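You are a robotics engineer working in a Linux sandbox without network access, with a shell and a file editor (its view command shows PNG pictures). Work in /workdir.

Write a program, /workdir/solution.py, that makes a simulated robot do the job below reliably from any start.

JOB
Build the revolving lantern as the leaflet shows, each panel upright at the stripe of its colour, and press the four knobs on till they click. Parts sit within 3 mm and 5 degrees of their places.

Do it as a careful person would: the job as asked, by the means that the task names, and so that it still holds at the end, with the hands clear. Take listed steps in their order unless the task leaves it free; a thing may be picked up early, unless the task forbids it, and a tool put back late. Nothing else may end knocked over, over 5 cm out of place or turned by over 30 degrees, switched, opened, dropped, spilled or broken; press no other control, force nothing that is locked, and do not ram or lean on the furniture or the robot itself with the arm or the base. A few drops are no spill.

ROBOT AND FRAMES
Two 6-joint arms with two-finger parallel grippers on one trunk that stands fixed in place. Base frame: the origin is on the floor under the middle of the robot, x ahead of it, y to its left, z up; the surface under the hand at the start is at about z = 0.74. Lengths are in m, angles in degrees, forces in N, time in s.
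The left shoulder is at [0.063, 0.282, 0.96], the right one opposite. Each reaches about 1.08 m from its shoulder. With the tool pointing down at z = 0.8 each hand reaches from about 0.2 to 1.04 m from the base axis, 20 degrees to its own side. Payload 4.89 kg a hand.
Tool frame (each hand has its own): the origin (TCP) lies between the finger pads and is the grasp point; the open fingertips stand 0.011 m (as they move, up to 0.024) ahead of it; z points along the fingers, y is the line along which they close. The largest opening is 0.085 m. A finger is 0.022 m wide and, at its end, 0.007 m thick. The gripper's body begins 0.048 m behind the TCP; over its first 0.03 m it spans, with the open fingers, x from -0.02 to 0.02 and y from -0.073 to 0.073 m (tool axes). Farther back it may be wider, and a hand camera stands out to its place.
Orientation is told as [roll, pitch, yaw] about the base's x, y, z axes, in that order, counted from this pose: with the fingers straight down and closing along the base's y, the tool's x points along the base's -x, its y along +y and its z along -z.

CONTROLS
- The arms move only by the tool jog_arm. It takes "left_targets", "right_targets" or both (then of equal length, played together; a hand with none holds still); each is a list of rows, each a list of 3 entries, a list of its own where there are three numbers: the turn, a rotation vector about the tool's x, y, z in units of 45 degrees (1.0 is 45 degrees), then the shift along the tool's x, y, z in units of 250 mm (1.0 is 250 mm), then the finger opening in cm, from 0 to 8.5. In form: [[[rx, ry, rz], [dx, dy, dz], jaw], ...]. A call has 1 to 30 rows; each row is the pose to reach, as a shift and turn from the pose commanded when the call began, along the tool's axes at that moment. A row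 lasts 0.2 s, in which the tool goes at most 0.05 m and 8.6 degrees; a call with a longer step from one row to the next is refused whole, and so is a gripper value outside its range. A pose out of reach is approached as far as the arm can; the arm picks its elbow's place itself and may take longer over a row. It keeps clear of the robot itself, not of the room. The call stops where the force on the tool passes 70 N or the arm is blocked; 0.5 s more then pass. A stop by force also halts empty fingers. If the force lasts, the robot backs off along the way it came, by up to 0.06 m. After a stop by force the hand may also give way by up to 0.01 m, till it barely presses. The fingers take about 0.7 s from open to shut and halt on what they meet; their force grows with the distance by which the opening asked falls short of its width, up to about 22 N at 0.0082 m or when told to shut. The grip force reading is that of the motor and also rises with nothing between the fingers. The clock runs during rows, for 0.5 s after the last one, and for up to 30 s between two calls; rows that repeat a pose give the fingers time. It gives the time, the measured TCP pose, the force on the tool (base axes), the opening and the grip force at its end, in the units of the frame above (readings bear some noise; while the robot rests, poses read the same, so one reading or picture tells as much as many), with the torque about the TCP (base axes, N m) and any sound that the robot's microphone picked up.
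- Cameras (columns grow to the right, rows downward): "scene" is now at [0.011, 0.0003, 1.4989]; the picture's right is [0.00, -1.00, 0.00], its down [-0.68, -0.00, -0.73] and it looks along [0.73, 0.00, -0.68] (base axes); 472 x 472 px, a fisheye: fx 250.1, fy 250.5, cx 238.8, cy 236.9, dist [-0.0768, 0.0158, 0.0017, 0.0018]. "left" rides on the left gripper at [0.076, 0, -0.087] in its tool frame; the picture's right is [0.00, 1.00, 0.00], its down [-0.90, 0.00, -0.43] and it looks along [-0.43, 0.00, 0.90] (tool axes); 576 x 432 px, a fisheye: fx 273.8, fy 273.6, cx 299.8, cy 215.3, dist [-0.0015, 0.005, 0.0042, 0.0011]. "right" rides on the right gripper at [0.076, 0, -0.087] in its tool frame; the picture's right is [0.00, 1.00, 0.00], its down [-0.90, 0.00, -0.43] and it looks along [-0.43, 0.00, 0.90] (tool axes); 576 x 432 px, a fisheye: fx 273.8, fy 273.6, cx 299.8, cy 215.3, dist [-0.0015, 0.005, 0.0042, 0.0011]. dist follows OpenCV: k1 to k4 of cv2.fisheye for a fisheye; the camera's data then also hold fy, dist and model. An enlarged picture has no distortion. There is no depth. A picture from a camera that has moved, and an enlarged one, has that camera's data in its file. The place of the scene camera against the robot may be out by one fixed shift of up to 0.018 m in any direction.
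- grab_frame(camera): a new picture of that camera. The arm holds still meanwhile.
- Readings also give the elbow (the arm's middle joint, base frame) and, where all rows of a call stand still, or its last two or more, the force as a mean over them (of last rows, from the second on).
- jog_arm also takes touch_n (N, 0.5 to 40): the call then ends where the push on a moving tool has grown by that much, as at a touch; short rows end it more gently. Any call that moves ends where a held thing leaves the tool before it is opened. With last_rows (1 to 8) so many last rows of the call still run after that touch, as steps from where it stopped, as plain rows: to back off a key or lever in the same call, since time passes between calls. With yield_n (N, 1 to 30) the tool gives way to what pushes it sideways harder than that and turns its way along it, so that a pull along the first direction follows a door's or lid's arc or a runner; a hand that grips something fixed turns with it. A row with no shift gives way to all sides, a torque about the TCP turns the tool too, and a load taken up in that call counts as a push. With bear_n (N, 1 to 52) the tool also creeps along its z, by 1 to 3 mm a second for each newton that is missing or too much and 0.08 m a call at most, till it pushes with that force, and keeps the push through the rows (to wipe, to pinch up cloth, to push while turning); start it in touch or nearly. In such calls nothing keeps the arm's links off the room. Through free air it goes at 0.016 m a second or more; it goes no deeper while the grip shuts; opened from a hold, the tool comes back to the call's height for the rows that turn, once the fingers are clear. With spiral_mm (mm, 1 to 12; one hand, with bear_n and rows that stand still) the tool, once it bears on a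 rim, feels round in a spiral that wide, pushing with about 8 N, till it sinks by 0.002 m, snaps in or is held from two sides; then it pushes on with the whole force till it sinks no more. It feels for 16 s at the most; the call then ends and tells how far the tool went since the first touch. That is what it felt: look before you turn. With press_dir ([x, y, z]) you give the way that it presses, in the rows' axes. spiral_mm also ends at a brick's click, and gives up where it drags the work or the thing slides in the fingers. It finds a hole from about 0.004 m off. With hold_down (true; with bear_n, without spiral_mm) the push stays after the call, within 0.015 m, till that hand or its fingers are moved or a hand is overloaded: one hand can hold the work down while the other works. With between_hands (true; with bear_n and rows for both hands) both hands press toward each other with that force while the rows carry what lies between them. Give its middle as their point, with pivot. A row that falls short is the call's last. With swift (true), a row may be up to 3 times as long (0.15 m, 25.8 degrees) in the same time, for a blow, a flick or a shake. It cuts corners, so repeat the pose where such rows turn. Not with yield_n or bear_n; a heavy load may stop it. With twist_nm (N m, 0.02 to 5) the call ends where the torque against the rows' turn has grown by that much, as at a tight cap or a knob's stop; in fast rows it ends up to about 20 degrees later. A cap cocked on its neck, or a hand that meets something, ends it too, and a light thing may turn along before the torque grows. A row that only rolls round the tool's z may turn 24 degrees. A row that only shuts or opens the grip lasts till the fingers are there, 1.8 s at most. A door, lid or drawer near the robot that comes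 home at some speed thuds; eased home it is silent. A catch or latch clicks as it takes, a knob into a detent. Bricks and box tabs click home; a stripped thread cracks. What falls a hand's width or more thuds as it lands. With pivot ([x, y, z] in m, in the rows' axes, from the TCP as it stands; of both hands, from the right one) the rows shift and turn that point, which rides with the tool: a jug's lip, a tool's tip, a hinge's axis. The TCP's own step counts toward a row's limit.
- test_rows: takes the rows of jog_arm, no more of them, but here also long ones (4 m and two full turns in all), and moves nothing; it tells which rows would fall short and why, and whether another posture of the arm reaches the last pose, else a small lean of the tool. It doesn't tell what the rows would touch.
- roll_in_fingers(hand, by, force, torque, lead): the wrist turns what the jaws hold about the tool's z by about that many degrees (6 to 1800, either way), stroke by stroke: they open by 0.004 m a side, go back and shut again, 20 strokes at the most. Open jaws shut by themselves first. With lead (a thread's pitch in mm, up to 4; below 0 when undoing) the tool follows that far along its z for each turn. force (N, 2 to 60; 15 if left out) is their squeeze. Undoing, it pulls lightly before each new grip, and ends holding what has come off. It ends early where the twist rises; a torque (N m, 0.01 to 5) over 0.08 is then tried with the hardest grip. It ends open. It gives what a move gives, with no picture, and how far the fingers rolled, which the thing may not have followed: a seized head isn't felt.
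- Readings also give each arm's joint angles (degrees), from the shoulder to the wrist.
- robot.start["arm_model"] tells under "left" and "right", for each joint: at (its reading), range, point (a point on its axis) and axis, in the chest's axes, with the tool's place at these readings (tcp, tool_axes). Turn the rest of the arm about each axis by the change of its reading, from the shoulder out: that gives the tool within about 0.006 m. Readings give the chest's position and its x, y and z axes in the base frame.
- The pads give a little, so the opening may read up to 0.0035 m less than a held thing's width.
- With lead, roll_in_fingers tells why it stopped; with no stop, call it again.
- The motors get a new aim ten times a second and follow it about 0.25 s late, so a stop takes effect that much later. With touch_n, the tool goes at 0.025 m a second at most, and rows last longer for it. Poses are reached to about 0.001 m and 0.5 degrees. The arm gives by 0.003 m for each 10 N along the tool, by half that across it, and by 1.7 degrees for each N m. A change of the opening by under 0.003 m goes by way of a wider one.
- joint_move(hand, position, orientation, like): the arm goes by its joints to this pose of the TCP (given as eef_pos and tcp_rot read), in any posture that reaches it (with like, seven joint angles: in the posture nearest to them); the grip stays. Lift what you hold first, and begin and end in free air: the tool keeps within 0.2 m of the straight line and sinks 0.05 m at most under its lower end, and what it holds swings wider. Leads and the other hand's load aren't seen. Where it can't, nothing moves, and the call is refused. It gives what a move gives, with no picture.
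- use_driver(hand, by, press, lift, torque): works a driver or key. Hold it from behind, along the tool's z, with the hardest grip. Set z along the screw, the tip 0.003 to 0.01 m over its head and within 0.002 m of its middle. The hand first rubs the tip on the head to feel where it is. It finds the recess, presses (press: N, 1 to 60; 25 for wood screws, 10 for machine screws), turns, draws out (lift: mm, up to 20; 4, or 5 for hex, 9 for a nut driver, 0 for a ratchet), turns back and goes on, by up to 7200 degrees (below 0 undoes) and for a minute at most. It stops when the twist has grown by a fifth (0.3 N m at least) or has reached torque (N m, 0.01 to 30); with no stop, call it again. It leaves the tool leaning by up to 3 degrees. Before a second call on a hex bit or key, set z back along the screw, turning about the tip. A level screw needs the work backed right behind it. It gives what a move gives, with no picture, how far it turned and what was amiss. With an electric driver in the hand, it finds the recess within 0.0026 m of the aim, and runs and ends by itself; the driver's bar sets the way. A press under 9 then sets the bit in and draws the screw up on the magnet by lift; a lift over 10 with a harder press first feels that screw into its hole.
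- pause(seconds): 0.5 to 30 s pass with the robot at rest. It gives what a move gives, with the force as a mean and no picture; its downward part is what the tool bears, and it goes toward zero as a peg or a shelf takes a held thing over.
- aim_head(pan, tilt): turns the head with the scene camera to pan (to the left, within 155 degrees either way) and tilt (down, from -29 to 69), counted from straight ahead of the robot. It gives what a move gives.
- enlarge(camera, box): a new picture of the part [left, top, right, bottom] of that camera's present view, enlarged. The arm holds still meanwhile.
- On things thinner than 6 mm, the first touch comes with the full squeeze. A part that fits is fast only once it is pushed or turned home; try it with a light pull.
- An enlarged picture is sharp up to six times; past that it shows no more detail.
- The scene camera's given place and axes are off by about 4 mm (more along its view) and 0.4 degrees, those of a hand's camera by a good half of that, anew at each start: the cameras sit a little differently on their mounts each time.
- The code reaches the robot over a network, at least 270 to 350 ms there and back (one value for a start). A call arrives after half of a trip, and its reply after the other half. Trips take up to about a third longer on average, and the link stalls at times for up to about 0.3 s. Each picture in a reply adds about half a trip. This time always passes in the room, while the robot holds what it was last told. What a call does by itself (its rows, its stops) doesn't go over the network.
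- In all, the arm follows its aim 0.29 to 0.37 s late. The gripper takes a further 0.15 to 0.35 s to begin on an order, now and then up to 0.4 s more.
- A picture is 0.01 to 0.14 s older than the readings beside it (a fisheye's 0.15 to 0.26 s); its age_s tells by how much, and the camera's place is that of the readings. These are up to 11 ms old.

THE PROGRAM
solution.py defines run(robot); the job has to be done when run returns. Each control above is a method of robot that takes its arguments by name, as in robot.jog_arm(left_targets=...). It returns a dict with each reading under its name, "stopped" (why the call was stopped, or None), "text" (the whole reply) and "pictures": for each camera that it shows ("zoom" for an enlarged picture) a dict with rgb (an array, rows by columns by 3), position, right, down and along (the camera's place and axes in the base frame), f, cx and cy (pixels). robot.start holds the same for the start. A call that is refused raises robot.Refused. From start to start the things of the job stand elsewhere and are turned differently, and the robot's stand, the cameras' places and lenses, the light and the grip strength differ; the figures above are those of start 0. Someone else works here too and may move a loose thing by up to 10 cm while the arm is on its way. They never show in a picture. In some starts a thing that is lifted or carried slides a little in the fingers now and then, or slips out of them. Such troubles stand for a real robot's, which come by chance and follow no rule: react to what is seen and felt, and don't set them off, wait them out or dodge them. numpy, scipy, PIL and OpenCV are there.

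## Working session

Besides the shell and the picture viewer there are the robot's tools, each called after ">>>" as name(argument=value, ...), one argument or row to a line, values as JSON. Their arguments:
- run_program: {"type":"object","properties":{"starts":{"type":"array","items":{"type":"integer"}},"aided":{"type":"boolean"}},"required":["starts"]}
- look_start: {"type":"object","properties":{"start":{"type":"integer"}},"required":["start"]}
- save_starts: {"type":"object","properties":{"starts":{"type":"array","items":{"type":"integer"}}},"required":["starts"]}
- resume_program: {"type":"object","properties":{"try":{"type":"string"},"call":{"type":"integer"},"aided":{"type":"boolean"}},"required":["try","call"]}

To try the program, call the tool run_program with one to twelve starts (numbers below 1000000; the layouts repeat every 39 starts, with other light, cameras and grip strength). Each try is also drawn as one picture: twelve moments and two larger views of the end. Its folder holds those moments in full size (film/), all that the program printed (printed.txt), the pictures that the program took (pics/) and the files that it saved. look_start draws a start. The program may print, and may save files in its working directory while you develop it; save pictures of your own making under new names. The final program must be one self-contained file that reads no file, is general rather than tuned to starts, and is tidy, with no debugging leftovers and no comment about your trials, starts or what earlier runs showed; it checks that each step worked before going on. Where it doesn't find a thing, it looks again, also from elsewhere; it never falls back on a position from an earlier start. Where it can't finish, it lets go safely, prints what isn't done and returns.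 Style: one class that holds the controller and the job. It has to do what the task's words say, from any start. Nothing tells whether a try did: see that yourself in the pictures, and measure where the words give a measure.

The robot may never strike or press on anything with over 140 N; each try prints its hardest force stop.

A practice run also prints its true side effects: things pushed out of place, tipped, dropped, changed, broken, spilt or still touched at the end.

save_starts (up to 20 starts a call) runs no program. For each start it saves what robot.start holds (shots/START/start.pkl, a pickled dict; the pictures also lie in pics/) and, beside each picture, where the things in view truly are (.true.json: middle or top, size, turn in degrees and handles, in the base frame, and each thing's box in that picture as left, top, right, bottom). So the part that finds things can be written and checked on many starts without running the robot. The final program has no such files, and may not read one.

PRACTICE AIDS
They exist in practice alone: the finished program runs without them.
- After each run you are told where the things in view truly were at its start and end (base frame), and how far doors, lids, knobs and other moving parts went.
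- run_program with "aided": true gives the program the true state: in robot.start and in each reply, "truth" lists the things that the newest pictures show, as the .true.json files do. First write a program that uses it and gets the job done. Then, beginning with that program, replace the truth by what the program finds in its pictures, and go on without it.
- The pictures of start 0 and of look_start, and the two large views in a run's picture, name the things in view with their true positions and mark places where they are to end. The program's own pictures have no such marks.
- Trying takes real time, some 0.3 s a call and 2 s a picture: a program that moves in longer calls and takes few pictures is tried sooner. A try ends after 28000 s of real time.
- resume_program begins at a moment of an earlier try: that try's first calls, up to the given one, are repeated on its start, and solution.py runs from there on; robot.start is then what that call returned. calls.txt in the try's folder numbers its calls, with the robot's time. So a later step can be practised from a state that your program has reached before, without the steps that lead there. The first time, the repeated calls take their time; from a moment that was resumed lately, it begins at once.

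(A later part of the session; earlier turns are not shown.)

```bash
cd /workdir; cat src/c_vision.py
```

```text
# --------------------------------------------------------------------------------------- vision
# A shot is an undistorted picture with its camera's pose, and the solids that may hide things.

def project(shot, points):
    local = (points - shot.pose[:3, 3]) @ shot.pose[:3, :3]
    return shot.centre + shot.focal * local[..., :2] / np.maximum(local[..., 2:], 0.01)


def sample(image, pixels):
    """An image's values at an array of (column, row); zero outside it."""
    flat = pixels.reshape(len(pixels), -1, 2).astype(np.float32)
    return cv2.remap(image, flat, None, cv2.INTER_LINEAR).reshape(pixels.shape[:-1] + image.shape[2:])


def in_view(shot, pixels, border=5):
    return ((pixels > border) & (pixels < np.array(shot.size) - border)).all(-1)


def colour_maps(image, table):
    """How well each pixel shows each colour, given the colour in which the table appears."""
    balanced = cv2.GaussianBlur(image, (0, 0), 0.7) / np.float32(table)
    hue, saturation, value = cv2.split(cv2.cvtColor(balanced, cv2.COLOR_RGB2HSV))

    def ramp(values, low, high):
        return np.clip((values - low) / (high - low), 0, 1)

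    def tint(middle, width, least):
        return (ramp(abs(wrap(hue - middle)), width + 4, width - 2) * ramp(value, 0.08, 0.16)
                * ramp(saturation, least - 0.1, least + 0.05))

    maps = {"red": tint(358, 14, 0.3), "wood": tint(26, 8, 0.45), "yellow": tint(46, 8, 0.5),
            "green": tint(135, 30, 0.35), "blue": tint(220, 20, 0.35),
            "table": ramp(saturation, 0.22, 0.12) * ramp(value, 0.4, 0.6)}
    maps["paint"] = np.max([maps[colour] for colour in STRIPES], axis=0)
    maps["tan"] = tint(38, 8, 0.4)
    maps["other"] = 1 - maps["yellow"]
    nearby = cv2.blur(balanced * maps["table"][..., None], (45, 45))
    contrast = balanced * cv2.blur(maps["table"], (45, 45))[..., None] / (nearby + 1e-4)
    warm = ramp(contrast[..., 0] - contrast[..., 2], 0.03, 0.07)
    maps["wax"] = (np.maximum(warm, ramp(contrast.mean(2), 1.05, 1.11))
                   * ramp(saturation, 0.33, 0.25) * ramp(value, 0.5, 0.65))
    maps["bare"] = maps["table"] * (1 - maps["wax"])
    return maps


def search_table(form, shots, height, count):
    """The best few places on the table for a shape by its colours, as (score, pose)."""
    cell = 0.003
    xs, ys = np.arange(0.45, 1.25, cell), np.arange(-0.85, 0.85, cell)
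    grid = np.stack(np.meshgrid(xs, ys, [height], indexing="ij"), -1)[:, :, 0]
    layers = {}
    for z, colour in {probe[2:] for probe in form.probes}:
        total, views = np.zeros(grid.shape[:2], np.float32), 0.3
        for shot in shots:
            pixels = project(shot, grid + z * MM * Z)
            seen = sample(shot.open, pixels)
            total, views = total + seen * sample(shot.colours[colour], pixels), views + seen
        layers[z, colour] = np.pad(total / np.maximum(views - 0.3, 0.5), 50)
    colours = [probe[3] for probe in form.probes]
    best, best_yaw = np.zeros(grid.shape[:2]), np.zeros(grid.shape[:2])
    for yaw in np.arange(0, form.period or 1, 4):
        sums = dict.fromkeys(colours, 0)
        for x, y, z, colour in form.probes:
            row, column = 50 + np.rint(carry(pose_at(yaw=yaw), (x, y, 0))[:2] * MM / cell).astype(int)
            sums[colour] = sums[colour] + layers[z, colour][row:row + len(xs), column:column + len(ys)]
        score = np.prod([sums[c] / colours.count(c) for c in sums], axis=0) ** (1 / len(sums))
        best_yaw[score > best] = yaw
        best = np.maximum(best, score)
    best = cv2.GaussianBlur(best, (0, 0), 0.8)
    found = []
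    for _ in range(count):
        peak = np.unravel_index(best.argmax(), best.shape)
        found.append((best[peak], pose_at(grid[peak], wrap(best_yaw[peak], form.period or 360))))
        best[np.linalg.norm(grid - grid[peak], axis=-1) < form.skeleton[:, :2].max() + 0.008] = 0
    return found


def search_space(form, shots, signs, start, height, solids, count):
    """The best few poses, of any lean, for a shape that has fallen from a pose among solids.

    Each shot has a map of signs: above zero where it shows the shape, below where it cannot be.
    """
    random = np.random.default_rng(0)
    points = 0.93 * random.permutation(form.skeleton - form.middle)[:48]
    spots = random.uniform((-0.2, -0.2, 0), (0.2, 0.2, 0.12), (20000, 3)) + (*start[:2, 3], height)
    poses = nudge(np.c_[spots, random.normal(0, (0.8, 0.8, 0.3), spots.shape)])[:, None]
    poses = poses @ pose_at(yaw=yaw_of(start))
    ways = [cv2.distanceTransform(np.uint8(sign < 0.2), cv2.DIST_L2, 3) for sign in signs]
    for size in np.geomspace(0.04, 0.001, 28):
        placings = points @ poses[..., :3, :3].swapaxes(-1, -2) + poses[..., None, :3, 3]
        scores = 0
        for shot, sign, way in zip(shots, signs, ways):
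            near = np.exp(-way / np.float32(3 * size * shot.focal))
            merit = 0.6 * near + (1 - near) * np.minimum(sign, 0)
            scores += sample(merit, project(shot, placings)).mean(-1) / len(shots)
        sunk = -distance(placings.reshape(-1, 3), solids).reshape(placings.shape[:-1])
        scores -= 20 * np.maximum(height - placings[..., 2].min(-1), 0)
        scores -= 60 * np.maximum(sunk, 0).mean(-1)
        scores -= 0.3 * np.maximum(1.2 - (poses[..., :3, :3] * start[:3, :3]).sum((-1, -2)), 0)
        order = np.argsort(-scores.max(1))[:100]
        best = poses[order, scores[order].argmax(1)]
        steps = random.normal(0, 0.6 * size, (len(best), 24, 6)) / np.repeat([1, points.max()], 3)
        steps[:, 0] = 0
        poses = best[:, None] @ nudge(steps.reshape(-1, 6)).reshape(len(best), -1, 4, 4)
    found = []
    for pose in best @ pose_at(-form.middle):
        if all(gap_between(pose, other) > 0.012 for other in found):
            found.append(pose)
    return found[:count]


def colour_share(form, pose, shots, colour):
    """How much of a shape's outline shows a colour, where the shots should see it."""
    points, shown = carry(pose, form.middle + 0.93 * (form.skeleton - form.middle)), []
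    for shot in shots:
        pixels = project(shot, points)
        seen = in_view(shot, pixels) & ~hidden(points, shot.pose[:3, 3], shot.blockers, 0.001)
        shown += list(sample(shot.colours[colour], pixels)[seen])
    return sum(shown) / (len(shown) + 10)


def visible_edges(form, pose, shot):
    """The edge points of a shape that a shot should show, with whether each is a bold edge."""
    eye = carry(inverse(pose), shot.pose[:3, 3])
    rows = np.array([*form.edges, *(row for p in form.profiles for row in flanks(p, eye))])
    points, first, second, sort = rows[:, :3], rows[:, 6:9], rows[:, 9:12], rows[:, 12]
    toward = unit(eye - points)
    facing = ((first * toward).sum(1) > 0).astype(int) + ((second * toward).sum(1) > 0)
    keep = (facing == 1) | ((facing == 2) & (sort != SMOOTH))
    keep &= ~hidden(points + 0.0004 * (first + second), eye, form.solids)
    keep &= in_view(shot, project(shot, carry(pose, points)))
    keep &= abs((rows[:, 3:6] * toward).sum(1)) < 0.985
    keep[keep] = ~hidden(carry(pose, points[keep]), shot.pose[:3, 3], shot.blockers, 0.0005)
    return rows[keep], ((facing == 1) | (sort >= MARK))[keep]


def edge_pixels(shot, pose, rows):
    """Where edge points fall in a shot, and the edges' normals there."""
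    pixels = project(shot, carry(pose, rows[:, :3]))
    along = unit(project(shot, carry(pose, rows[:, :3] + 1e-4 * rows[:, 3:6])) - pixels)
    return pixels, np.stack([along[:, 1], -along[:, 0]], 1)


def edge_motion(shot, pose, rows, pivot):
    """How many pixels edge points move across their edges for each nudge about the pivot."""
    pixels, normals = edge_pixels(shot, pose, rows)
    moves = pivot @ nudge(1e-5 * np.eye(6)) @ inverse(pivot) @ pose
    return np.stack([((project(shot, carry(move, rows[:, :3])) - pixels) * normals).sum(1)
                     for move in moves], 1) / 1e-5


def find_edges(shot, pose, rows, reach):
    """For each edge point the way to the likeliest edge across it, in pixels, and its weight."""
    pixels, normals = edge_pixels(shot, pose, rows)
    steps = np.arange(-reach - 1, reach + 1.01, 0.5)
    places = pixels[:, None] + steps[:, None] * normals[:, None]
    by_column, by_row = sample(shot.slopes[0], places), sample(shot.slopes[1], places)
    across = by_column * normals[:, None, :1] + by_row * normals[:, None, 1:]
    along = by_row * normals[:, None, :1] - by_column * normals[:, None, 1:]
    strength = np.linalg.norm(across, axis=2)
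    white = rows[:, 12] == WHITE_LINE
    strength[white] = np.maximum(across[white].sum(2), 0)
    middle, before, after = strength[:, 1:-1], strength[:, :-2], strength[:, 2:]
    is_peak = (middle >= before) & (middle > after)
    is_peak &= middle > 2 * np.linalg.norm(along[:, 1:-1], axis=2)
    merit = is_peak * np.sqrt(middle) * np.exp(-0.5 * (steps[1:-1] / reach) ** 2)
    pick = np.arange(len(rows)), merit.argmax(1)
    middle, before, after = middle[pick], before[pick], after[pick]
    offset = steps[1:-1][pick[1]] + 0.25 * (before - after) / (before - 2 * middle + after - 1e-6)
    weight = is_peak[pick] * np.clip((middle - 1.2) / 3, 0, 1)
    return np.where(weight > 0, offset, 0), weight


def search_edges(form, pose, shots, spread, pivot):
    """Poses within twice the spread at which the shape's bold edges fall best on the pictures'."""
    views = []
    for shot in shots:
        rows, bold = visible_edges(form, pose, shot)
        if bold.sum() > 5:
            views.append((shot, rows[bold][::bold.sum() // 120 + 1]))
    if not views:
        return []
    motion = np.concatenate([edge_motion(shot, pose, rows, pivot) for shot, rows in views])
    speed = np.sqrt((motion ** 2).mean(0)) * 1.4 + 1e-6
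    step = 1.5
    while np.prod(2 * np.rint(2 * spread * speed / step) + 1) > 5000:
        step *= 1.3
    ticks = [np.arange(-n, n + 1) * step for n in np.rint(2 * spread * speed / step)]
    trials = np.array(list(product(*ticks))) / speed
    while True:
        moves = pivot @ nudge(trials) @ inverse(pivot) @ pose
        score = 0
        for shot, rows in views:
            normals = edge_pixels(shot, pose, rows)[1]
            doubled = np.stack([normals[:, 0] ** 2 - normals[:, 1] ** 2, 2 * normals.prod(1)], 1)
            points = rows[:, :3] @ moves[:, :3, :3].transpose(0, 2, 1) + moves[:, None, :3, 3]
            field = cv2.GaussianBlur(shot.field, (0, 0), 0.5 * step)
            score = score + (sample(field, project(shot, points)) * doubled).sum((1, 2))
        score = score * np.exp(-0.015 * ((trials / (spread + 1e-9)) ** 2).sum(1))
        chosen = []
        for k in np.argsort(-score)[:400]:
            if all(abs((trials[k] - trials[j]) * speed).max() > 1.5 * step for j in chosen):
                chosen.append(k)
                if len(chosen) == 6:
                    break
        if step < 2.5:
            return list(moves[chosen[:3]])
        step /= 2
        ticks = [(-step, 0, step) if wide else (0,) for wide in 2 * spread * speed > step]
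        trials = (trials[chosen, None] + np.array(list(product(*ticks))) / speed).reshape(-1, 6)


def refine_edges(form, pose, guess, shots, spread, pivot):
    """Pulls a shape's edges onto the pictures'; gives the pose and the share of edges that fit."""
    free = spread > 0
    for reach in (4, 3, 2, 2, 1.5):
        motions, offsets, weights, counted = [], [], [], []
        for shot in shots:
            rows, bold = visible_edges(form, pose, shot)
            if bold.sum() > 5:
                offset, weight = find_edges(shot, pose, rows, reach)
                motions.append(edge_motion(shot, pose, rows, pivot)[:, free])
                offsets.append(offset)
                weights.append(weight * np.where(bold, 1, 0.3 * (reach < 3)))
                counted.append(bold)
        if not motions:
            return Record(pose=pose, match=0.0)
        motion, offset, weight, bold = map(np.concatenate, (motions, offsets, weights, counted))
        moved = inverse(pivot) @ pose @ inverse(guess) @ pivot
        moved = np.r_[moved[:3, 3], Rotation.from_matrix(moved[:3, :3]).as_rotvec()][free]
        step = np.zeros(6)
        for _ in range(5):
            trust = 0.5 * weight / (1 + ((offset - motion @ step[free]) / (0.35 * reach)) ** 2)
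            step[free] = np.linalg.solve(
                motion.T @ (motion * trust[:, None]) + np.diag(spread[free] ** -2.0),
                motion.T @ (offset * trust) - moved / spread[free] ** 2)
        pose = pivot @ nudge(step) @ inverse(pivot) @ pose
    return Record(pose=pose, match=np.minimum(3 * weight[bold], 1).sum() / max(bold.sum(), 25))


def fit_shape(form, guess, shots, spread, pivot=None):
    """A shape's pose in the shots near a guess, and the share of its edges that were found.

    The spread is the guess's doubt along and about the axes of the pivot, in mm and degrees.
    """
    pivot = guess if pivot is None else pivot
    spread = np.r_[np.array(spread[:3]) * MM, np.radians(spread[3:])]
    starts = [guess] + search_edges(form, guess, shots, spread, pivot)
    return best_of(refine_edges(form, start, guess, shots, spread, pivot) for start in starts)


def best_of(fits):
    return max(fits, key=lambda fit: fit.match)


def make_shot(picture, tool, mount_error, hands):
    """A shot from an enlarged picture, with the images that the edge searches work on."""
    given = pose_at(picture["position"])
    axes = np.array([picture["right"], picture["down"], picture["along"]]).T
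    given[:3, :3] = Rotation.from_matrix(axes).as_matrix()
    image = np.asarray(picture["rgb"], np.float32)
    smooth = cv2.GaussianBlur(image, (0, 0), 0.9)
    slopes = [cv2.Scharr(smooth, -1, *order) / 32 for order in ((1, 0), (0, 1))]
    xx, yy, xy = [(slopes[a] * slopes[b]).sum(2) for a, b in ((0, 0), (1, 1), (0, 1))]
    return Record(pose=tool @ mount_error @ inverse(tool) @ given, tool=tool, focal=picture["f"],
                  centre=np.array([picture["cx"], picture["cy"]]), size=image.shape[1::-1],
                  image=image, slopes=slopes, hands=hands, blockers=hands,
                  field=np.dstack([xx - yy, 2 * xy]) / (xx + yy + 16)[..., None])


def uncovered(shot, solids, height):
    """A map of where a shot looks down to the table's height past the solids."""
    pixels = np.stack(np.meshgrid(*[np.arange(0, n, 4) + 1.5 for n in shot.size]), -1)
    rays = np.dstack([(pixels - shot.centre) / shot.focal, np.ones(pixels.shape[:2])])
    rays = rays @ shot.pose[:3, :3].T
    eye = shot.pose[:3, 3]
    ground = eye + rays * (height - eye[2]) / np.minimum(rays[..., 2:], -0.05)
    free = ~hidden(ground.reshape(-1, 3), eye, solids, 0.002).reshape(pixels.shape[:2])
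    return cv2.resize(free.astype(np.float32), shot.size)


def add_colours(shot, height):
    """Gives a shot of the table its colour maps, and a map of where no hand is in the way."""
    shot.open, image = uncovered(shot, shot.hands, height), shot.image
    pale = (shot.open > 0.5) & (image.min(2) > 0.72 * image.max(2)) & (image.max(2) > 70)
    shot.colours = colour_maps(image, np.median(image[pale], axis=0) if pale.any() else 200)


def solve_mounts(floor, views):
    """The floor's pose and each camera's error on its mount, from (hand, shot) views of the floor.

    Each view may be a little out of its given place; also gives by how much they mostly are.
    """
    marks = []
    for hand, shot in views:
        pose = fit_shape(SHAPES["floor"], floor, [shot], (4, 4, 4, 0.3, 0.3, 1.5)).pose
        rows = visible_edges(SHAPES["floor"], pose, shot)[0]
        rows = rows[rows[:, 12] == WHITE_LINE]
        pixels, normals = edge_pixels(shot, pose, rows)
        offset, weight = find_edges(shot, pose, rows, 1.5)
        marks.append((rows[:, :3], pixels + offset[:, None] * normals,
                      normals * ((weight > 0.5) & (abs(offset) < 0.8))[:, None]))
    doubt = np.r_[0.01, 0.01, 0.0005, 0.01, ([0.003] * 3 + [0.004] * 3) * 2, [0.0003] * 3 * len(views)]

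    def unpack(scaled):
        values = scaled * doubt
        errors = CAMERA_MOUNT @ nudge(values[4:16].reshape(2, 6)) @ inverse(CAMERA_MOUNT)
        return (floor @ nudge([*values[:3], 0, 0, values[3]]), dict(zip(HANDS, errors)),
                values[16:].reshape(-1, 3))

    def misfits(scaled):
        pose, errors, shifts = unpack(scaled)
        parts = [scaled]
        for (hand, shot), (points, pixels, normals), shift in zip(views, marks, shifts):
            seen = shot.tool @ inverse(shot.tool @ errors[hand]) @ shifted(pose, shift)
            parts.append(((project(shot, carry(seen, points)) - pixels) * normals).sum(1))
        return np.concatenate(parts)

    pose, errors, shifts = unpack(least_squares(misfits, np.zeros(len(doubt))).x)
    return pose, errors, np.percentile(abs(shifts).max(1), 80)
```

```bash
cd /workdir; cat src/d_parts.py
```

```text
# ------------------------------------------------------------------------------------- handling

TILTS = (0, -10, 10, -18, 18, -25, 25, -30, 30, -35, 35, -42, 42, -50, 50)
ANY_YAW, QUARTERS = range(0, 360, 20), range(0, 360, 90)
STAND_OFF, LIFT = 0.075, 0.07
LINK_RADIUS, TALLEST = 0.055, 0.197
SMALL = ("knob", "candle")
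OWN_COLOUR = {"candle": "wax", "drum": "yellow", "post": "tan", "frame": "red", "knob": "yellow"}
ATTEMPTS = 5
NOWHERE = pose_at()

# Where the tool stands (x, y) for wide shots of the table, in a first round and in later ones.
OVERVIEW_SPOTS = (((0.76, 0.46), (0.74, 0.12)), ((0.7, 0.6), (0.8, 0.28), (0.64, 0.06)),
                  ((0.84, 0.5), (0.62, 0.32), (0.78, 0.04)))
# The tool's bearing, lean and spin, how far right and down the floor is in the picture, the range.
CALIBRATION_VIEWS = ((16, 35, 0, 0, 8, 0.44), (0, 12, 0, 0, -18, 0.26), (0, 20, 50, -20, 0, 0.26),
                     (0, 25, 115, 0, 12, 0.26), (0, 20, -50, 20, 5, 0.26),
                     (0, 25, -115, 0, -12, 0.26), (-25, 25, 0, 0, 5, 0.42))
SEARCH_VIEWS = ((0, 0, 0, 0, -10, 0.28), (40, 40, 0, 0, -10, 0.3), (-40, 40, 0, 0, -10, 0.3),
                (0, 55, 0, 0, -10, 0.3), (0, -10, 130, 0, -10, 0.3))


def handling(width, low, depth, yaws, spots=((0, 0),), margin=10, push=4, hover=22,
             tilts=TILTS, slid=False):
    """How a thing is held; lengths in millimetres.

    The fingers reach down to one of the heights low, and the spot lies the depth behind their
    tips. They come with the margin to either side. The thing is measured at the hover above its
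    place and put in with the push at most, or else it is only slid along the table.
    """
    grips = []
    for yaw, tilt, (along, across), height in product(yaws, tilts, spots, low):
        sine = np.sin(np.radians(tilt))
        tips = np.array([along - depth * sine, across, height + 11 * abs(sine)]) * MM
        grips.append(Record(pose=pose_at(yaw=yaw) @ backed(tool_at(tips, 0, tilt), fingertip(width * MM)),
                            yaw=yaw, style=(tilt, along, across, height),
                            effort=((abs(tilt) - abs(tilts[0])) / 35) ** 2 + (height - low[0]) / 3))
    return Record(grips=grips, width=width * MM, opening=(width + 2 * margin) * MM, push=push,
                  release=(width + 2 * min(margin, 4)) * MM, hover=hover * MM, slid=slid)


PANEL_SPOTS = ((0, 0), (-15, 0), (15, 0))
HANDLING = {
    "candle": handling(24, [22], 8, ANY_YAW, push=6),
    "drum": handling(14, [73], 8, ANY_YAW, push=6),
    "post": handling(18, [116], 17, QUARTERS, margin=7, push=10, hover=40),
    "panel": handling(4, [100, 116], 15, (90, 270), PANEL_SPOTS, margin=7, push=6),
    "frame": handling(28, [2], 0, QUARTERS, ((0, -CORNER), (0, CORNER))),
    "knob": handling(19, [3], 8, ANY_YAW, push=8),
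}
# A panel that leans close to another is pinched by its very edge.
PINCHING = handling(4, [116, 124], 15, (90, 270), PANEL_SPOTS, margin=2.5, push=6, tilts=TILTS[:7])
# A small part that lies on its side is set upright, or else first turned to lie another way.
RIGHTING = {"knob": handling(19, [-4.5], 0, ANY_YAW, tilts=(-40, 50)),
            "candle": handling(24, [6], 2, ANY_YAW, tilts=(-40, 50))}
FROM_ABOVE = (90, 70, 110, -90, -70, -110)
TURNING = {"knob": handling(19, [-4], 3, (0, 180), tilts=FROM_ABOVE),
           "candle": handling(24, [8], 5, (0, 180), tilts=FROM_ABOVE)}
# The floor is drawn by its spindle and the rack by a panel; open fingers shove them back.
DRAWING = {"floor": handling(3.2, [FLOOR_TOP + 4], 10, ANY_YAW, slid=True),
           "rack": handling(4, [100], 15, (90, 270), PANEL_SPOTS, margin=7, slid=True)}
SHOVE_GAP = 12
SHOVING = {name: handling(60, [8], 0, (0,), ((-half - 11 - SHOVE_GAP, 0),), 0,
                          tilts=(-18, -25, -35), slid=True)
           for name, half in (("floor", 90), ("rack", 85))}


def hand_for(spot):
    return "left" if spot[1] > 0 else "right"


def lying(kind, spot, yaw):
    """The pose of a small part that lies on its side over a spot of the table, its top to a yaw."""
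    form = SHAPES[kind]
    return pose_at(spot + form.solids[0].half[0] * Z, yaw, 90) @ pose_at(-form.middle)


def righting(thing):
    """The move that sets a thing upright in its holder."""
    middle = thing.pose @ pose_at(thing.sunk / 2 * Z)
    return pose_at(middle[:3, 3], yaw_of(middle)) @ inverse(middle) if thing.holder else np.eye(4)


def place_in(holder, seat, entry=0.0, kind=None, **details):
    """A seat in a holder's frame, or on the table; a part meets it at the entry above the seat."""
    return Record(holder=holder, seat=seat, entry=entry, kind=kind,
                  play=0.002 if holder else 0.005, **details)


def lantern_place(title, kind, spot, height, entry, yaw=0, colour=None):
    return place_in("floor", pose_at(np.array([*spot, height]) * MM, yaw), entry * MM,
                    title=title, kind=kind, colour=colour)


CORNER_NAMES = ("red-yellow", "yellow-green", "green-blue", "blue-red")
FRAME_SEAT = FLOOR_TOP - TENON + POST_TOP
POST_PLACES = [lantern_place(f"{name} post", "post", CORNERS[k], FLOOR_TOP - TENON, TENON, 90 * k)
               for k, name in enumerate(CORNER_NAMES)]
PANEL_PLACES = [lantern_place(f"{colour} panel", "panel", quarter_turned([(CORNER, 0)], k)[0],
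                              FLOOR_TOP, POST_TOP - TENON, 90 * k, colour)
                for k, colour in enumerate(STRIPES)]
KNOB_PLACES = [lantern_place(f"{name} knob", "knob", CORNERS[k], FRAME_SEAT + 10.5, 9)
               for k, name in enumerate(CORNER_NAMES)]
LEAFLET_STEPS = [lantern_place("candle", "candle", CANDLE_HOLE, FLOOR_TOP - 20, 20),
                 lantern_place("drum", "drum", (0, 0), 61, 77),
                 *[POST_PLACES[k] for k in (2, 1, 3, 0)],
                 *[PANEL_PLACES[k] for k in (1, 0, 3, 2)],
                 lantern_place("frame", "frame", (0, 0), FRAME_SEAT, 20),
                 *[KNOB_PLACES[k] for k in (1, 2, 0, 3)]]
FARTHEST_PLACES = (PANEL_PLACES[0], POST_PLACES[2], PANEL_PLACES[3])

# How far a thing's pose is in doubt (mm along and degrees about its axes) where it stands, when
# it is looked at again, and in the hand (the tool's axes).
STANDING = {"post": (2, 2, 0, 0.5, 0.5, 3), "panel": (1, 2, 0, 0, 2, 1),
            "candle": (4, 4, 0, 0, 0, 0), "drum": (4, 4, 0, 0, 0, 0), "knob": (4, 4, 0, 0, 0, 0),
            "floor": (3, 3, 0, 0, 0, 1.5), "frame": (4, 4, 0, 0, 0, 2),
            "rack": (4, 4, 0, 0, 0, 2), "post block": (4, 4, 0, 0, 0, 2)}
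SEATED = (1, 1, 2, 1.5, 1.5, 2)
DRAGGED = (5, 5, 0, 0, 0, 5)
IN_HAND = (4, 0.4, 4, 0.5, 4, 0.5)
SLID, SLIDES = (4, 0.4, 4, 0.5, 10, 0.5), (0, 10, 20, 30)
LYING = (0.5, 3, 3, 8, 8, 0)
FALLEN = (2, 2, 2, 2, 2, 2)
GOOD_MATCH, SURE_MATCH = 0.5, 0.75

# Sideways tries, in millimetres, for a part that lands on the rim of its place.
PECKS = [(0, 0)] * 3 + around(0.7, 4) + around(1.4, 7)
```

```bash
cd /workdir; sed -n 1,450p src/e_builder.py
```

```text
# -------------------------------------------------------------------------------------- builder

class LanternBuilder:
    """The controller and the job. A step that goes wrong raises RuntimeError."""

    def __init__(self, robot):
        self.robot = robot
        self.readings = start = dict(robot.start)
        self.lens = start["pictures"]
        self.shoulder = {hand: start["chest position"] + np.dot(
            start["arm_model"][hand]["point"][0], start["chest axes"]) for hand in HANDS}
        self.aim = {hand: self.tool(hand) for hand in HANDS}
        self.jaw = dict.fromkeys(HANDS, WIDE_OPEN)
        self.mount_error = dict.fromkeys(HANDS, np.eye(4))
        self.load = dict.fromkeys(HANDS)
        self.clicked = False
        self.setbacks = 0
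        self.table = 0.74
        self.fixtures = placed(pose_at(self.table * Z), [block((550, 1300), 800, (0, 190))])
        self.work_area = []
        self.things = {}
        self.built = {}
        self.drawn = {}
        for kind in ("floor", "post block", "rack", "frame", "drum", "candle"):
            self.add_thing(kind, kind)
        for k in range(4):
            self.add_thing(f"knob {k}", "knob")
            self.add_thing(f"post {k}", "post", "post block", (0, POST_SLOTS[k], 11), -90, 19)
            self.add_thing(f"panel {k}", "panel", "rack", (PANEL_SLOTS[k], 0, 8), 0, 18)

    # ---------------------------------------------------------------------------- what is where

    def add_thing(self, name, kind, holder=None, position=(0, 0, 0), yaw=0, sunk=0):
        self.things[name] = Record(kind=kind, pose=pose_at(np.array(position) * MM, yaw),
                                   holder=holder, sunk=sunk * MM, colour=None, home=None, fall=None)

    def contents(self, holder):
        return [name for name, thing in self.things.items() if thing.holder == holder]

    def relocate(self, name, pose):
        """Notes a thing's new pose; what stands in it goes along."""
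        change = pose @ inverse(self.things[name].pose)
        for other in [name, *self.contents(name)]:
            self.things[other].pose = change @ self.things[other].pose

    def solids(self, names):
        return [solid for name in names for solid in
                placed(self.things[name].pose, SHAPES[self.things[name].kind].solids)]

    def outline(self, names):
        return np.concatenate([carry(self.things[name].pose, SHAPES[self.things[name].kind].skeleton)
                               for name in names])

    def obstacles(self, left_out=(), extra=()):
        names = [name for name in self.things if name not in left_out]
        table = placed(pose_at(self.table * Z), [block((500, 1400), 900, (-50, 0))])
        return Record(solids=self.solids(names) + self.fixtures + table + list(extra),
                      points=self.outline(names))

    def seat(self, place):
        return self.things[place.holder].pose @ place.seat if place.holder else place.seat

    def height(self, name, place):
        """How far a part is above its seat."""
        return self.things[name].pose[2, 3] - self.seat(place)[2, 3]

    def parts_for(self, place):
        """The parts that fit a place of the lantern and are not yet built in."""
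        return [name for name, thing in self.things.items() if name not in self.built.values()
                and (thing.kind, thing.colour) == (place.kind, place.colour)]

    def held(self, hand):
        return [self.load[hand].name] if self.load[hand] else []

    def arm_solids(self, hand):
        """An arm from its elbow on."""
        tool, arm = self.tool(hand), self.posture(hand, self.tool(hand))
        links = [solid for point in (arm.links[14::3] if arm else ())
                 for solid in placed(pose_at(point), [rod(60, 60)])]
        return placed(tool, gripper_solids(self.gap(hand))) + links

    # ------------------------------------------------------------------------------------ moving

    def tool(self, hand):
        return tool_at(self.readings[f"{hand}_eef_pos"], *self.readings[f"{hand}_tcp_rot"][::-1])

    def gap(self, hand):
        return float(np.clip(self.readings[f"{hand}_finger_gap"], 0, WIDE_OPEN))

    def posture(self, hand, pose):
        return arm_posture(self.shoulder[hand], SIDE[hand], pose)

    def take_readings(self, reply):
        self.readings.update(reply)
        self.clicked |= "snap" in str(reply.get("heard"))
        for hand, load in self.load.items():
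            if load:
                self.things[load.name].pose = self.tool(hand) @ load.in_hand

    def jog(self, hand, poses, **options):
        """Takes a tool through poses, one a row; tells whether it was stopped on the way."""
        for first in range(0, len(poses), 30):
            chunk = poses[first:first + 30]
            rows = [[(Rotation.from_matrix(step[:3, :3]).as_rotvec(degrees=True) / 45).tolist(),
                     (step[:3, 3] / 0.25).tolist(), self.jaw[hand] * 100]
                    for step in inverse(self.aim[hand]) @ np.array(chunk)]
            self.take_readings(self.robot.jog_arm(**{f"{hand}_targets": rows}, **options))
            tool, stopped = self.tool(hand), bool(self.readings["stopped"])
            strayed = gap_between(chunk[-1], tool) > 0.005 or turn_between(chunk[-1], tool) > 2
            self.aim[hand] = between(chunk[-1], tool, 1 if stopped or strayed else 0.05)
            self.check_loads()
            if stopped:
                return True
        return False

    def check_loads(self):
        for hand, load in self.load.items():
            if load and self.gap(hand) < 0.4 * load.kit.width:
                self.note_fall(load)
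                raise RuntimeError(f"{load.name} slipped out of the fingers")

    def glide(self, hand, goal, way=None):
        """Goes through free air, straight or along the way that a function of 0 to 1 gives."""
        start = self.aim[hand]
        way = way or (lambda share: between(start, goal, share))
        turn = sum(turn_between(way(share), way(share + 0.25)) for share in (0, 0.25, 0.5, 0.75))
        count = int(np.ceil(max(gap_between(start, goal) / 0.025, turn / 4.5))) + 1
        shares = (1 - np.cos(np.linspace(0, np.pi, count + 1)[1:])) / 2
        if self.jog(hand, [way(share) for share in shares] + [goal]):
            raise RuntimeError(f"the {hand} arm was stopped: {self.readings['stopped']}")

    def feel(self, hand, goal, force, pace=0.004):
        """Goes straight toward a pose by the pace a row; tells whether it touched on the way."""
        start = self.aim[hand]
        shares = np.linspace(0, 1, int(gap_between(start, goal) / pace) + 2)[1:]
        return self.jog(hand, [between(start, goal, share) for share in shares], touch_n=force)

    def set_jaw(self, hand, opening):
        self.jaw[hand] = min(opening, WIDE_OPEN)
        self.jog(hand, [self.aim[hand]])

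    def body(self, opening, load=None):
        """What moves with a tool, in its frame; the fingers' very ends may come close to things."""
        solids = gripper_solids(opening)
        for end in solids[:4]:
            end.pose[2, 3] -= 0.004
        if load:
            solids += placed(load.in_hand, SHAPES[self.things[load.name].kind].solids)
        return Record(solids=solids, points=skeleton(solids, 0.012))

    def room(self, hand, pose, body, obstacles):
        """The least distance from an arm to the obstacles; below zero if it cannot be there."""
        arm = self.posture(hand, pose)
        if arm is None:
            return -1.0
        room = clearance(carry(pose, body.points), obstacles.solids)
        room = clearance(obstacles.points, placed(pose, body.solids), room)
        return clearance(arm.links[12:], obstacles.solids, room + LINK_RADIUS) - LINK_RADIUS

    def coordinates(self, hand, pose):
        """A tool's position and angles, with the yaw counted the way its wrist has to turn."""
        angles, arm = tool_angles(pose), self.posture(hand, pose)
        if arm is not None:
            angles[0] = arm.heading + arm.turn + wrap(angles[0] - arm.heading - arm.turn)
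        return np.r_[pose[:3, 3], angles]

    def route(self, hand, goal):
        """The stops of a clear way to a pose; it runs above the things wherever the arm can."""
        body = self.body(self.gap(hand), self.load[hand])
        obstacles = self.obstacles(self.held(hand), self.arm_solids(OTHER[hand]))
        ends = np.array([self.coordinates(hand, pose) for pose in (self.aim[hand], goal)])

        def room_at(stop):
            return self.room(hand, tool_at(stop[:3], *stop[3:]), body, obstacles)

        def is_clear(first, second):
            length = np.linalg.norm(second[:3] - first[:3]) + 0.003 * abs(second - first)[3:].sum()
            share = 0
            while share < 1:
                stop = first + share * (second - first)
                room = room_at(stop)
                away = np.linalg.norm(ends[:, :3] - stop[:3], axis=1)
                if room < min(0.018, *(end_rooms - 0.003 + 0.15 * away)):
                    return False
                share += np.clip(room, 0.006, 0.04) / (length + 1e-6)
            return True

        end_rooms = np.array([room_at(end) for end in ends])
        under = -carry(goal, body.points)[:, 2].min() + goal[2, 3]
        clear_height = self.table + TALLEST + under
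        stops = [*ends] + [np.r_[end[0] - back, end[1], height, end[3:]] for end in ends
                           for back in (0, 0.04, 0.1) for height in (end[2], clear_height + 0.025)]
        random = np.random.default_rng(0)
        for _ in range(120):
            stop = ends[0] + np.clip(random.uniform(-0.3, 1.3), 0, 1) * (ends[1] - ends[0])
            stops.append(stop + np.r_[random.uniform((-0.25, -0.2, -0.02), (0.1, 0.2, 0.2)), 0, 0, 0])
        stops = np.array([stop for k, stop in enumerate(stops)
                          if k < 2 or self.posture(hand, tool_at(stop[:3], *stop[3:]))])
        low = np.clip((clear_height + 0.02 - stops[:, 2]) / 0.04, 0, 1)
        steps = stops[:, None] - stops
        costs = (np.linalg.norm(steps[..., :3], axis=2) + 0.05
                 + np.linalg.norm(steps[..., :2], axis=2) * 2 * np.maximum(low[:, None], low))
        cleared = set()
        for _ in range(400):
            before = dijkstra(costs, indices=1, return_predecessors=True)[1]
            path = [0]
            while path[-1] >= 0 and path[-1] != 1:
                path.append(before[path[-1]])
            if path[-1] < 0:
                break
            for first, second in set(zip(path, path[1:])) - cleared:
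                if first > 1 and room_at(stops[first]) < 0.005:
                    costs[first] = costs[:, first] = np.inf
                elif not is_clear(stops[first], stops[second]):
                    costs[first, second] = costs[second, first] = np.inf
                else:
                    cleared.add((first, second))
            if cleared.issuperset(zip(path, path[1:])):
                return stops[path]
        raise RuntimeError(f"there is no clear way for the {hand} hand")

    def travel(self, hand, goal):
        if gap_between(self.aim[hand], goal) < 0.004 and turn_between(self.aim[hand], goal) < 2:
            return
        for stop in self.route(hand, goal)[1:]:
            start = self.coordinates(hand, self.aim[hand])
            start[3] = stop[3] + wrap(start[3] - stop[3]) if abs(stop - start)[3] > 350 else start[3]

            def way(share, start=start, stop=stop):
                mixed = start + share * (stop - start)
                return tool_at(mixed[:3], *mixed[3:])

            self.glide(hand, way(1), way)

    def park(self, hand):
        self.travel(hand, tool_at((0.5, SIDE[hand] * 0.5, self.table + 0.38)))

    def station(self, hand):
        """Sends a hand to where it sees the lantern from the side."""
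        bearing = -SIDE[hand] * 42
        floor = self.things["floor"].pose[:3, 3]
        self.travel(hand, tool_at(floor + carry(pose_at(yaw=bearing), (-0.29, 0, 0.33)), bearing, -35))
        self.open_wide(hand)

    def open_wide(self, hand):
        if self.jaw[hand] < WIDE_OPEN and not self.load[hand]:
            self.set_jaw(hand, WIDE_OPEN)

    def move_in(self, hand, goal):
        """Travels to a pose, after the other arm has made room for it."""
        other = OTHER[hand]
        arm = Record(solids=self.arm_solids(other), points=self.tool(other)[None, :3, 3])
        beyond = SIDE[other] * (goal[1, 3] - self.things["floor"].pose[1, 3])
        if beyond > 0.13 or self.room(hand, goal, self.body(WIDE_OPEN), arm) < 0.05:
            self.park(other)
        self.travel(hand, goal)

    # ------------------------------------------------------------------------------------ seeing

    def look(self, hands, points=None):
        """Shots from the hands' cameras, enlarged to take in the points, or else wide ones."""
        self.take_readings(self.robot.pause(seconds=0.5))
        shots = []
        for hand in hands:
            lens, tool = self.lens[hand], self.tool(hand)
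            size = np.array(lens["rgb"].shape[1::-1])
            corner, side = np.array([lens["cx"] - 165, 0]), 330
            if points is not None:
                rays = unit(carry(inverse(tool @ CAMERA_MOUNT), points))
                pixels = (lens["cx"], lens["cy"]) + lens["f"] * unit(rays[:, :2]) * np.arccos(rays[:, 2:])
                low, high = np.clip([pixels.min(0) - 12, pixels.max(0) + 12], 0, size)
                side = int(np.clip((high - low).max(), 96, 400))
                corner = np.clip((low + high - side) / 2, 0, size - side)
            box = [int(edge) for edge in (*corner, *corner + side)]
            picture = self.robot.enlarge(camera=hand, box=box)["pictures"]["zoom"]
            solids = placed(tool, gripper_solids(self.gap(hand))[:-3]) + self.arm_solids(OTHER[hand])
            shots.append(make_shot(picture, tool, self.mount_error[hand], solids))
        return shots

    def fit(self, name, shots, spread=None, pivot=None, guess=None):
        """Measures a thing near a guess, or else near where it is thought to be."""
        thing = self.things[name]
        guess = thing.pose if guess is None else guess
        if spread is None:
            stands = thing.holder or lean_of(guess) < 0.1
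            spread = STANDING[thing.kind] if stands else LYING if thing.kind in SMALL else FALLEN
        others = self.solids(other for other in self.things if other != name)
        for shot in shots:
            shot.blockers = shot.hands + others
        return fit_shape(SHAPES[thing.kind], guess, shots, spread, pivot)

    def confirm(self, name, shots, spread=None, least=GOOD_MATCH):
        """Notes a thing's measured pose if it is about where it is thought to be."""
        thing = self.things[name]
        fits = [self.fit(name, shots, spread)]
        if thing.holder == "rack" and fits[0].match < 0.9:
            fits += [self.fit(name, shots, guess=righting(thing) @ thing.pose @ pose_at(pitch=lean))
                     for lean in (-4, 4)]
        fit = best_of(fits)
        if fit.match > least:
            self.relocate(name, fit.pose)
        return fit.match > least

    def overviews(self, skipped=0):
        """Wide shots of the table by both hands; after each setback they are taken from elsewhere."""
        shots = []
        for hand in HANDS:
            self.park(OTHER[hand])
            for x, y in OVERVIEW_SPOTS[self.setbacks % len(OVERVIEW_SPOTS)][skipped:]:
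                self.travel(hand, tool_at((x, SIDE[hand] * y, self.table + 0.4), 0, -8))
                self.open_wide(hand)
                shots += self.look([hand])
                shots[-1].hands += self.solids(self.contents("hand"))
                add_colours(shots[-1], self.table)
        return shots

    def close_shots(self, hand, middle, views, points=None):
        """Shots of a spot from those of the views that a hand can take."""
        bearing = np.degrees(np.arctan2(*(middle - self.shoulder[hand])[1::-1]))
        body, obstacles, side, shots = self.body(WIDE_OPEN), self.obstacles(), SIDE[hand], []
        self.park(OTHER[hand])
        for swing, lean, spin, right, down, least in views:
            axes = tool_at((0, 0, 0), bearing - side * swing, -lean) @ pose_at(yaw=side * spin)
            ray = unit(np.array([*np.tan(np.radians([side * right, down])), 1]))
            for length in np.arange(least, 0.5, 0.02):
                pose = shifted(axes, middle - carry(axes @ CAMERA_MOUNT, length * ray))
                if self.room(hand, pose, body, obstacles) > 0.015:
                    self.travel(hand, pose)
                    shots += self.look([hand], points)
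                    break
        if len(shots) < 2:
            raise RuntimeError(f"the {hand} hand cannot get a close look")
        return shots

    def search(self, name, shots):
        """Looks for an upright thing all over the table, by its colours and then by its edges."""
        thing, found = self.things[name], []
        form, last = SHAPES[thing.kind], thing.pose
        others = self.solids(other for other in self.things if self.base(other) != name)
        count = 8 if thing.kind in SMALL else 3
        for score, pose in search_table(form, shots, self.table, count) if form.probes else ():
            if score < 0.3 or distance(pose[None, :3, 3] + 0.005 * Z, others)[0] < 0.003:
                continue
            for yaw in (0, 90) if thing.kind == "rack" else (0,):
                self.relocate(name, pose_at(pose[:3, 3], wrap(yaw_of(pose) + yaw, form.period or 360)))
                fit = self.fit(name, shots)
                self.relocate(name, fit.pose)
                matches = [fit.match] + [self.fit(part, shots).match for part in self.contents(name)]
                if thing.kind in SMALL and thing.fall and gap_between(pose, thing.fall.pose) < 0.25:
                    found.append((score * (1 + fit.match) / 2, fit.pose))
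                elif fit.match > GOOD_MATCH and clearance(self.outline([name]), others) > -0.003:
                    found.append((score * np.mean(matches), fit.pose))
        merit, pose = max(found, key=lambda entry: entry[0], default=(0, last))
        self.relocate(name, pose if merit > 0.4 else last)
        return merit > 0.4

    def survey(self):
        """Finds anew the things on the table and in its holders; gives those that it cannot."""
        shots = self.overviews()
        astray = {name: thing.pose for name, thing in self.things.items()
                  if not thing.holder and (thing.fall or not self.confirm(name, shots))}
        for name in astray:
            self.relocate(name, NOWHERE)
        missing = [name for name in astray if not self.search(name, shots)]
        for name, pose in astray.items():
            thing = self.things[name]
            if name in missing and not thing.fall:
                self.relocate(name, pose)
            elif name not in missing and thing.kind not in SMALL:
                thing.fall = None
        for name in self.contents("post block") + self.contents("rack"):
            self.confirm(name, shots)
        if "rack" not in missing:
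            self.read_colours(shots)
        return missing

    def read_colours(self, shots):
        """Tells the panels in the rack apart by the colour along their upper edges."""
        names = [name for name in self.contents("rack") if self.things[name].colour is None]
        edge = np.array(list(product((0,), range(-55, 56, 10), (126, 128, 130)))) * MM
        shown = [{colour: sum(sample(shot.open * shot.colours[colour], project(
            shot, carry(self.things[name].pose, edge))).sum() for shot in shots)
                  for colour in STRIPES} for name in names]
        best = max(permutations(STRIPES, len(names)),
                   key=lambda colours: sum(seen[c] for seen, c in zip(shown, colours)))
        for name, colour in zip(names, best):
            self.things[name].colour = colour

    def calibrate(self):
        """Finds the floor, and on its stripes how each hand's camera sits on its mount."""
        score, floor = search_table(SHAPES["floor"], self.overviews(1), self.table, 1)[0]
        if score < 0.4:
            raise RuntimeError("the lantern's floor is not in sight")
        self.relocate("floor", floor)
        middle = carry(floor, FLOOR_TOP * MM * Z)
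        floor, errors, misfit = solve_mounts(floor, [
            (hand, shot) for hand in HANDS[::-1]
            for shot in self.close_shots(hand, middle, CALIBRATION_VIEWS, self.outline(["floor"]))])
        if misfit > 0.001:
            raise RuntimeError("the views of the floor do not agree")
        self.mount_error, self.table = errors, floor[2, 3]
        self.relocate("floor", floor)

    # ---------------------------------------------------------------------------------- planning

    def stances(self, hand, kit, pose, rise, upright=np.eye(4)):
        """The grips in which a hand reaches a thing at a pose, and can lift it and draw back."""
        crossing = max(0, -SIDE[hand] * pose[1, 3] - 0.05) / 0.15
        for grip in kit.grips:
            tool = pose @ grip.pose
            poses = (tool, shifted(upright @ tool, rise * Z), backed(tool, STAND_OFF))
            arms = [self.posture(hand, poses[1])]
            arms += [self.posture(hand, other) for other in poses[::2]] if arms[0] else []
            if all(arms) and min(arm.reach_left for arm in arms) > 0.008:
                stretch = max(0, 1 - min(arm.reach_left for arm in arms) / 0.04)
                turn = max(abs(arm.turn) for arm in arms)
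                if turn < 164:
                    yield Record(hand=hand, grip=grip, poses=poses, tightness=None,
                                 effort=grip.effort + 2 * stretch ** 2
                                 + 0.4 * (turn / 180) ** 2 + 0.5 * crossing ** 2)

    def offers(self, names, place, kit):
        """The ways within reach to bring one of the parts to a place, the easiest first."""
        slid = kit.slid
        period = 360 if slid else SHAPES[self.things[names[0]].kind].period or 1
        offers = []
        for hand in HANDS:
            puts = {}
            for put in self.stances(hand, kit, self.seat(place), 0 if slid else place.entry + kit.hover):
                puts.setdefault((put.grip.style, put.grip.yaw % period), []).append(put)
            for name in names if puts else ():
                thing = self.things[name]
                rise = 0 if slid else thing.sunk + 0.012
                for take in self.stances(hand, kit, thing.pose, rise, righting(thing)):
                    take.poses = take.poses[::2]
                    offers += [Record(effort=take.effort + put.effort, name=name, take=take, put=put)
                               for put in puts.get((take.grip.style, take.grip.yaw % period), ())]
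        return sorted(offers, key=lambda offer: offer.effort)

    def tightness(self, stance, *checks):
        """The cost of coming close to things, for pairs of a body and its obstacles."""
        if stance.tightness is None:
            room = min(self.room(stance.hand, pose, body, obstacles)
                       for body, obstacles in checks for pose in stance.poses)
            stance.tightness = 6 * max(0, 1 - room / 0.014) ** 2 if room > 0.0015 else np.inf
        return stance.tightness

    def plan(self, names, place, kit=None):
```

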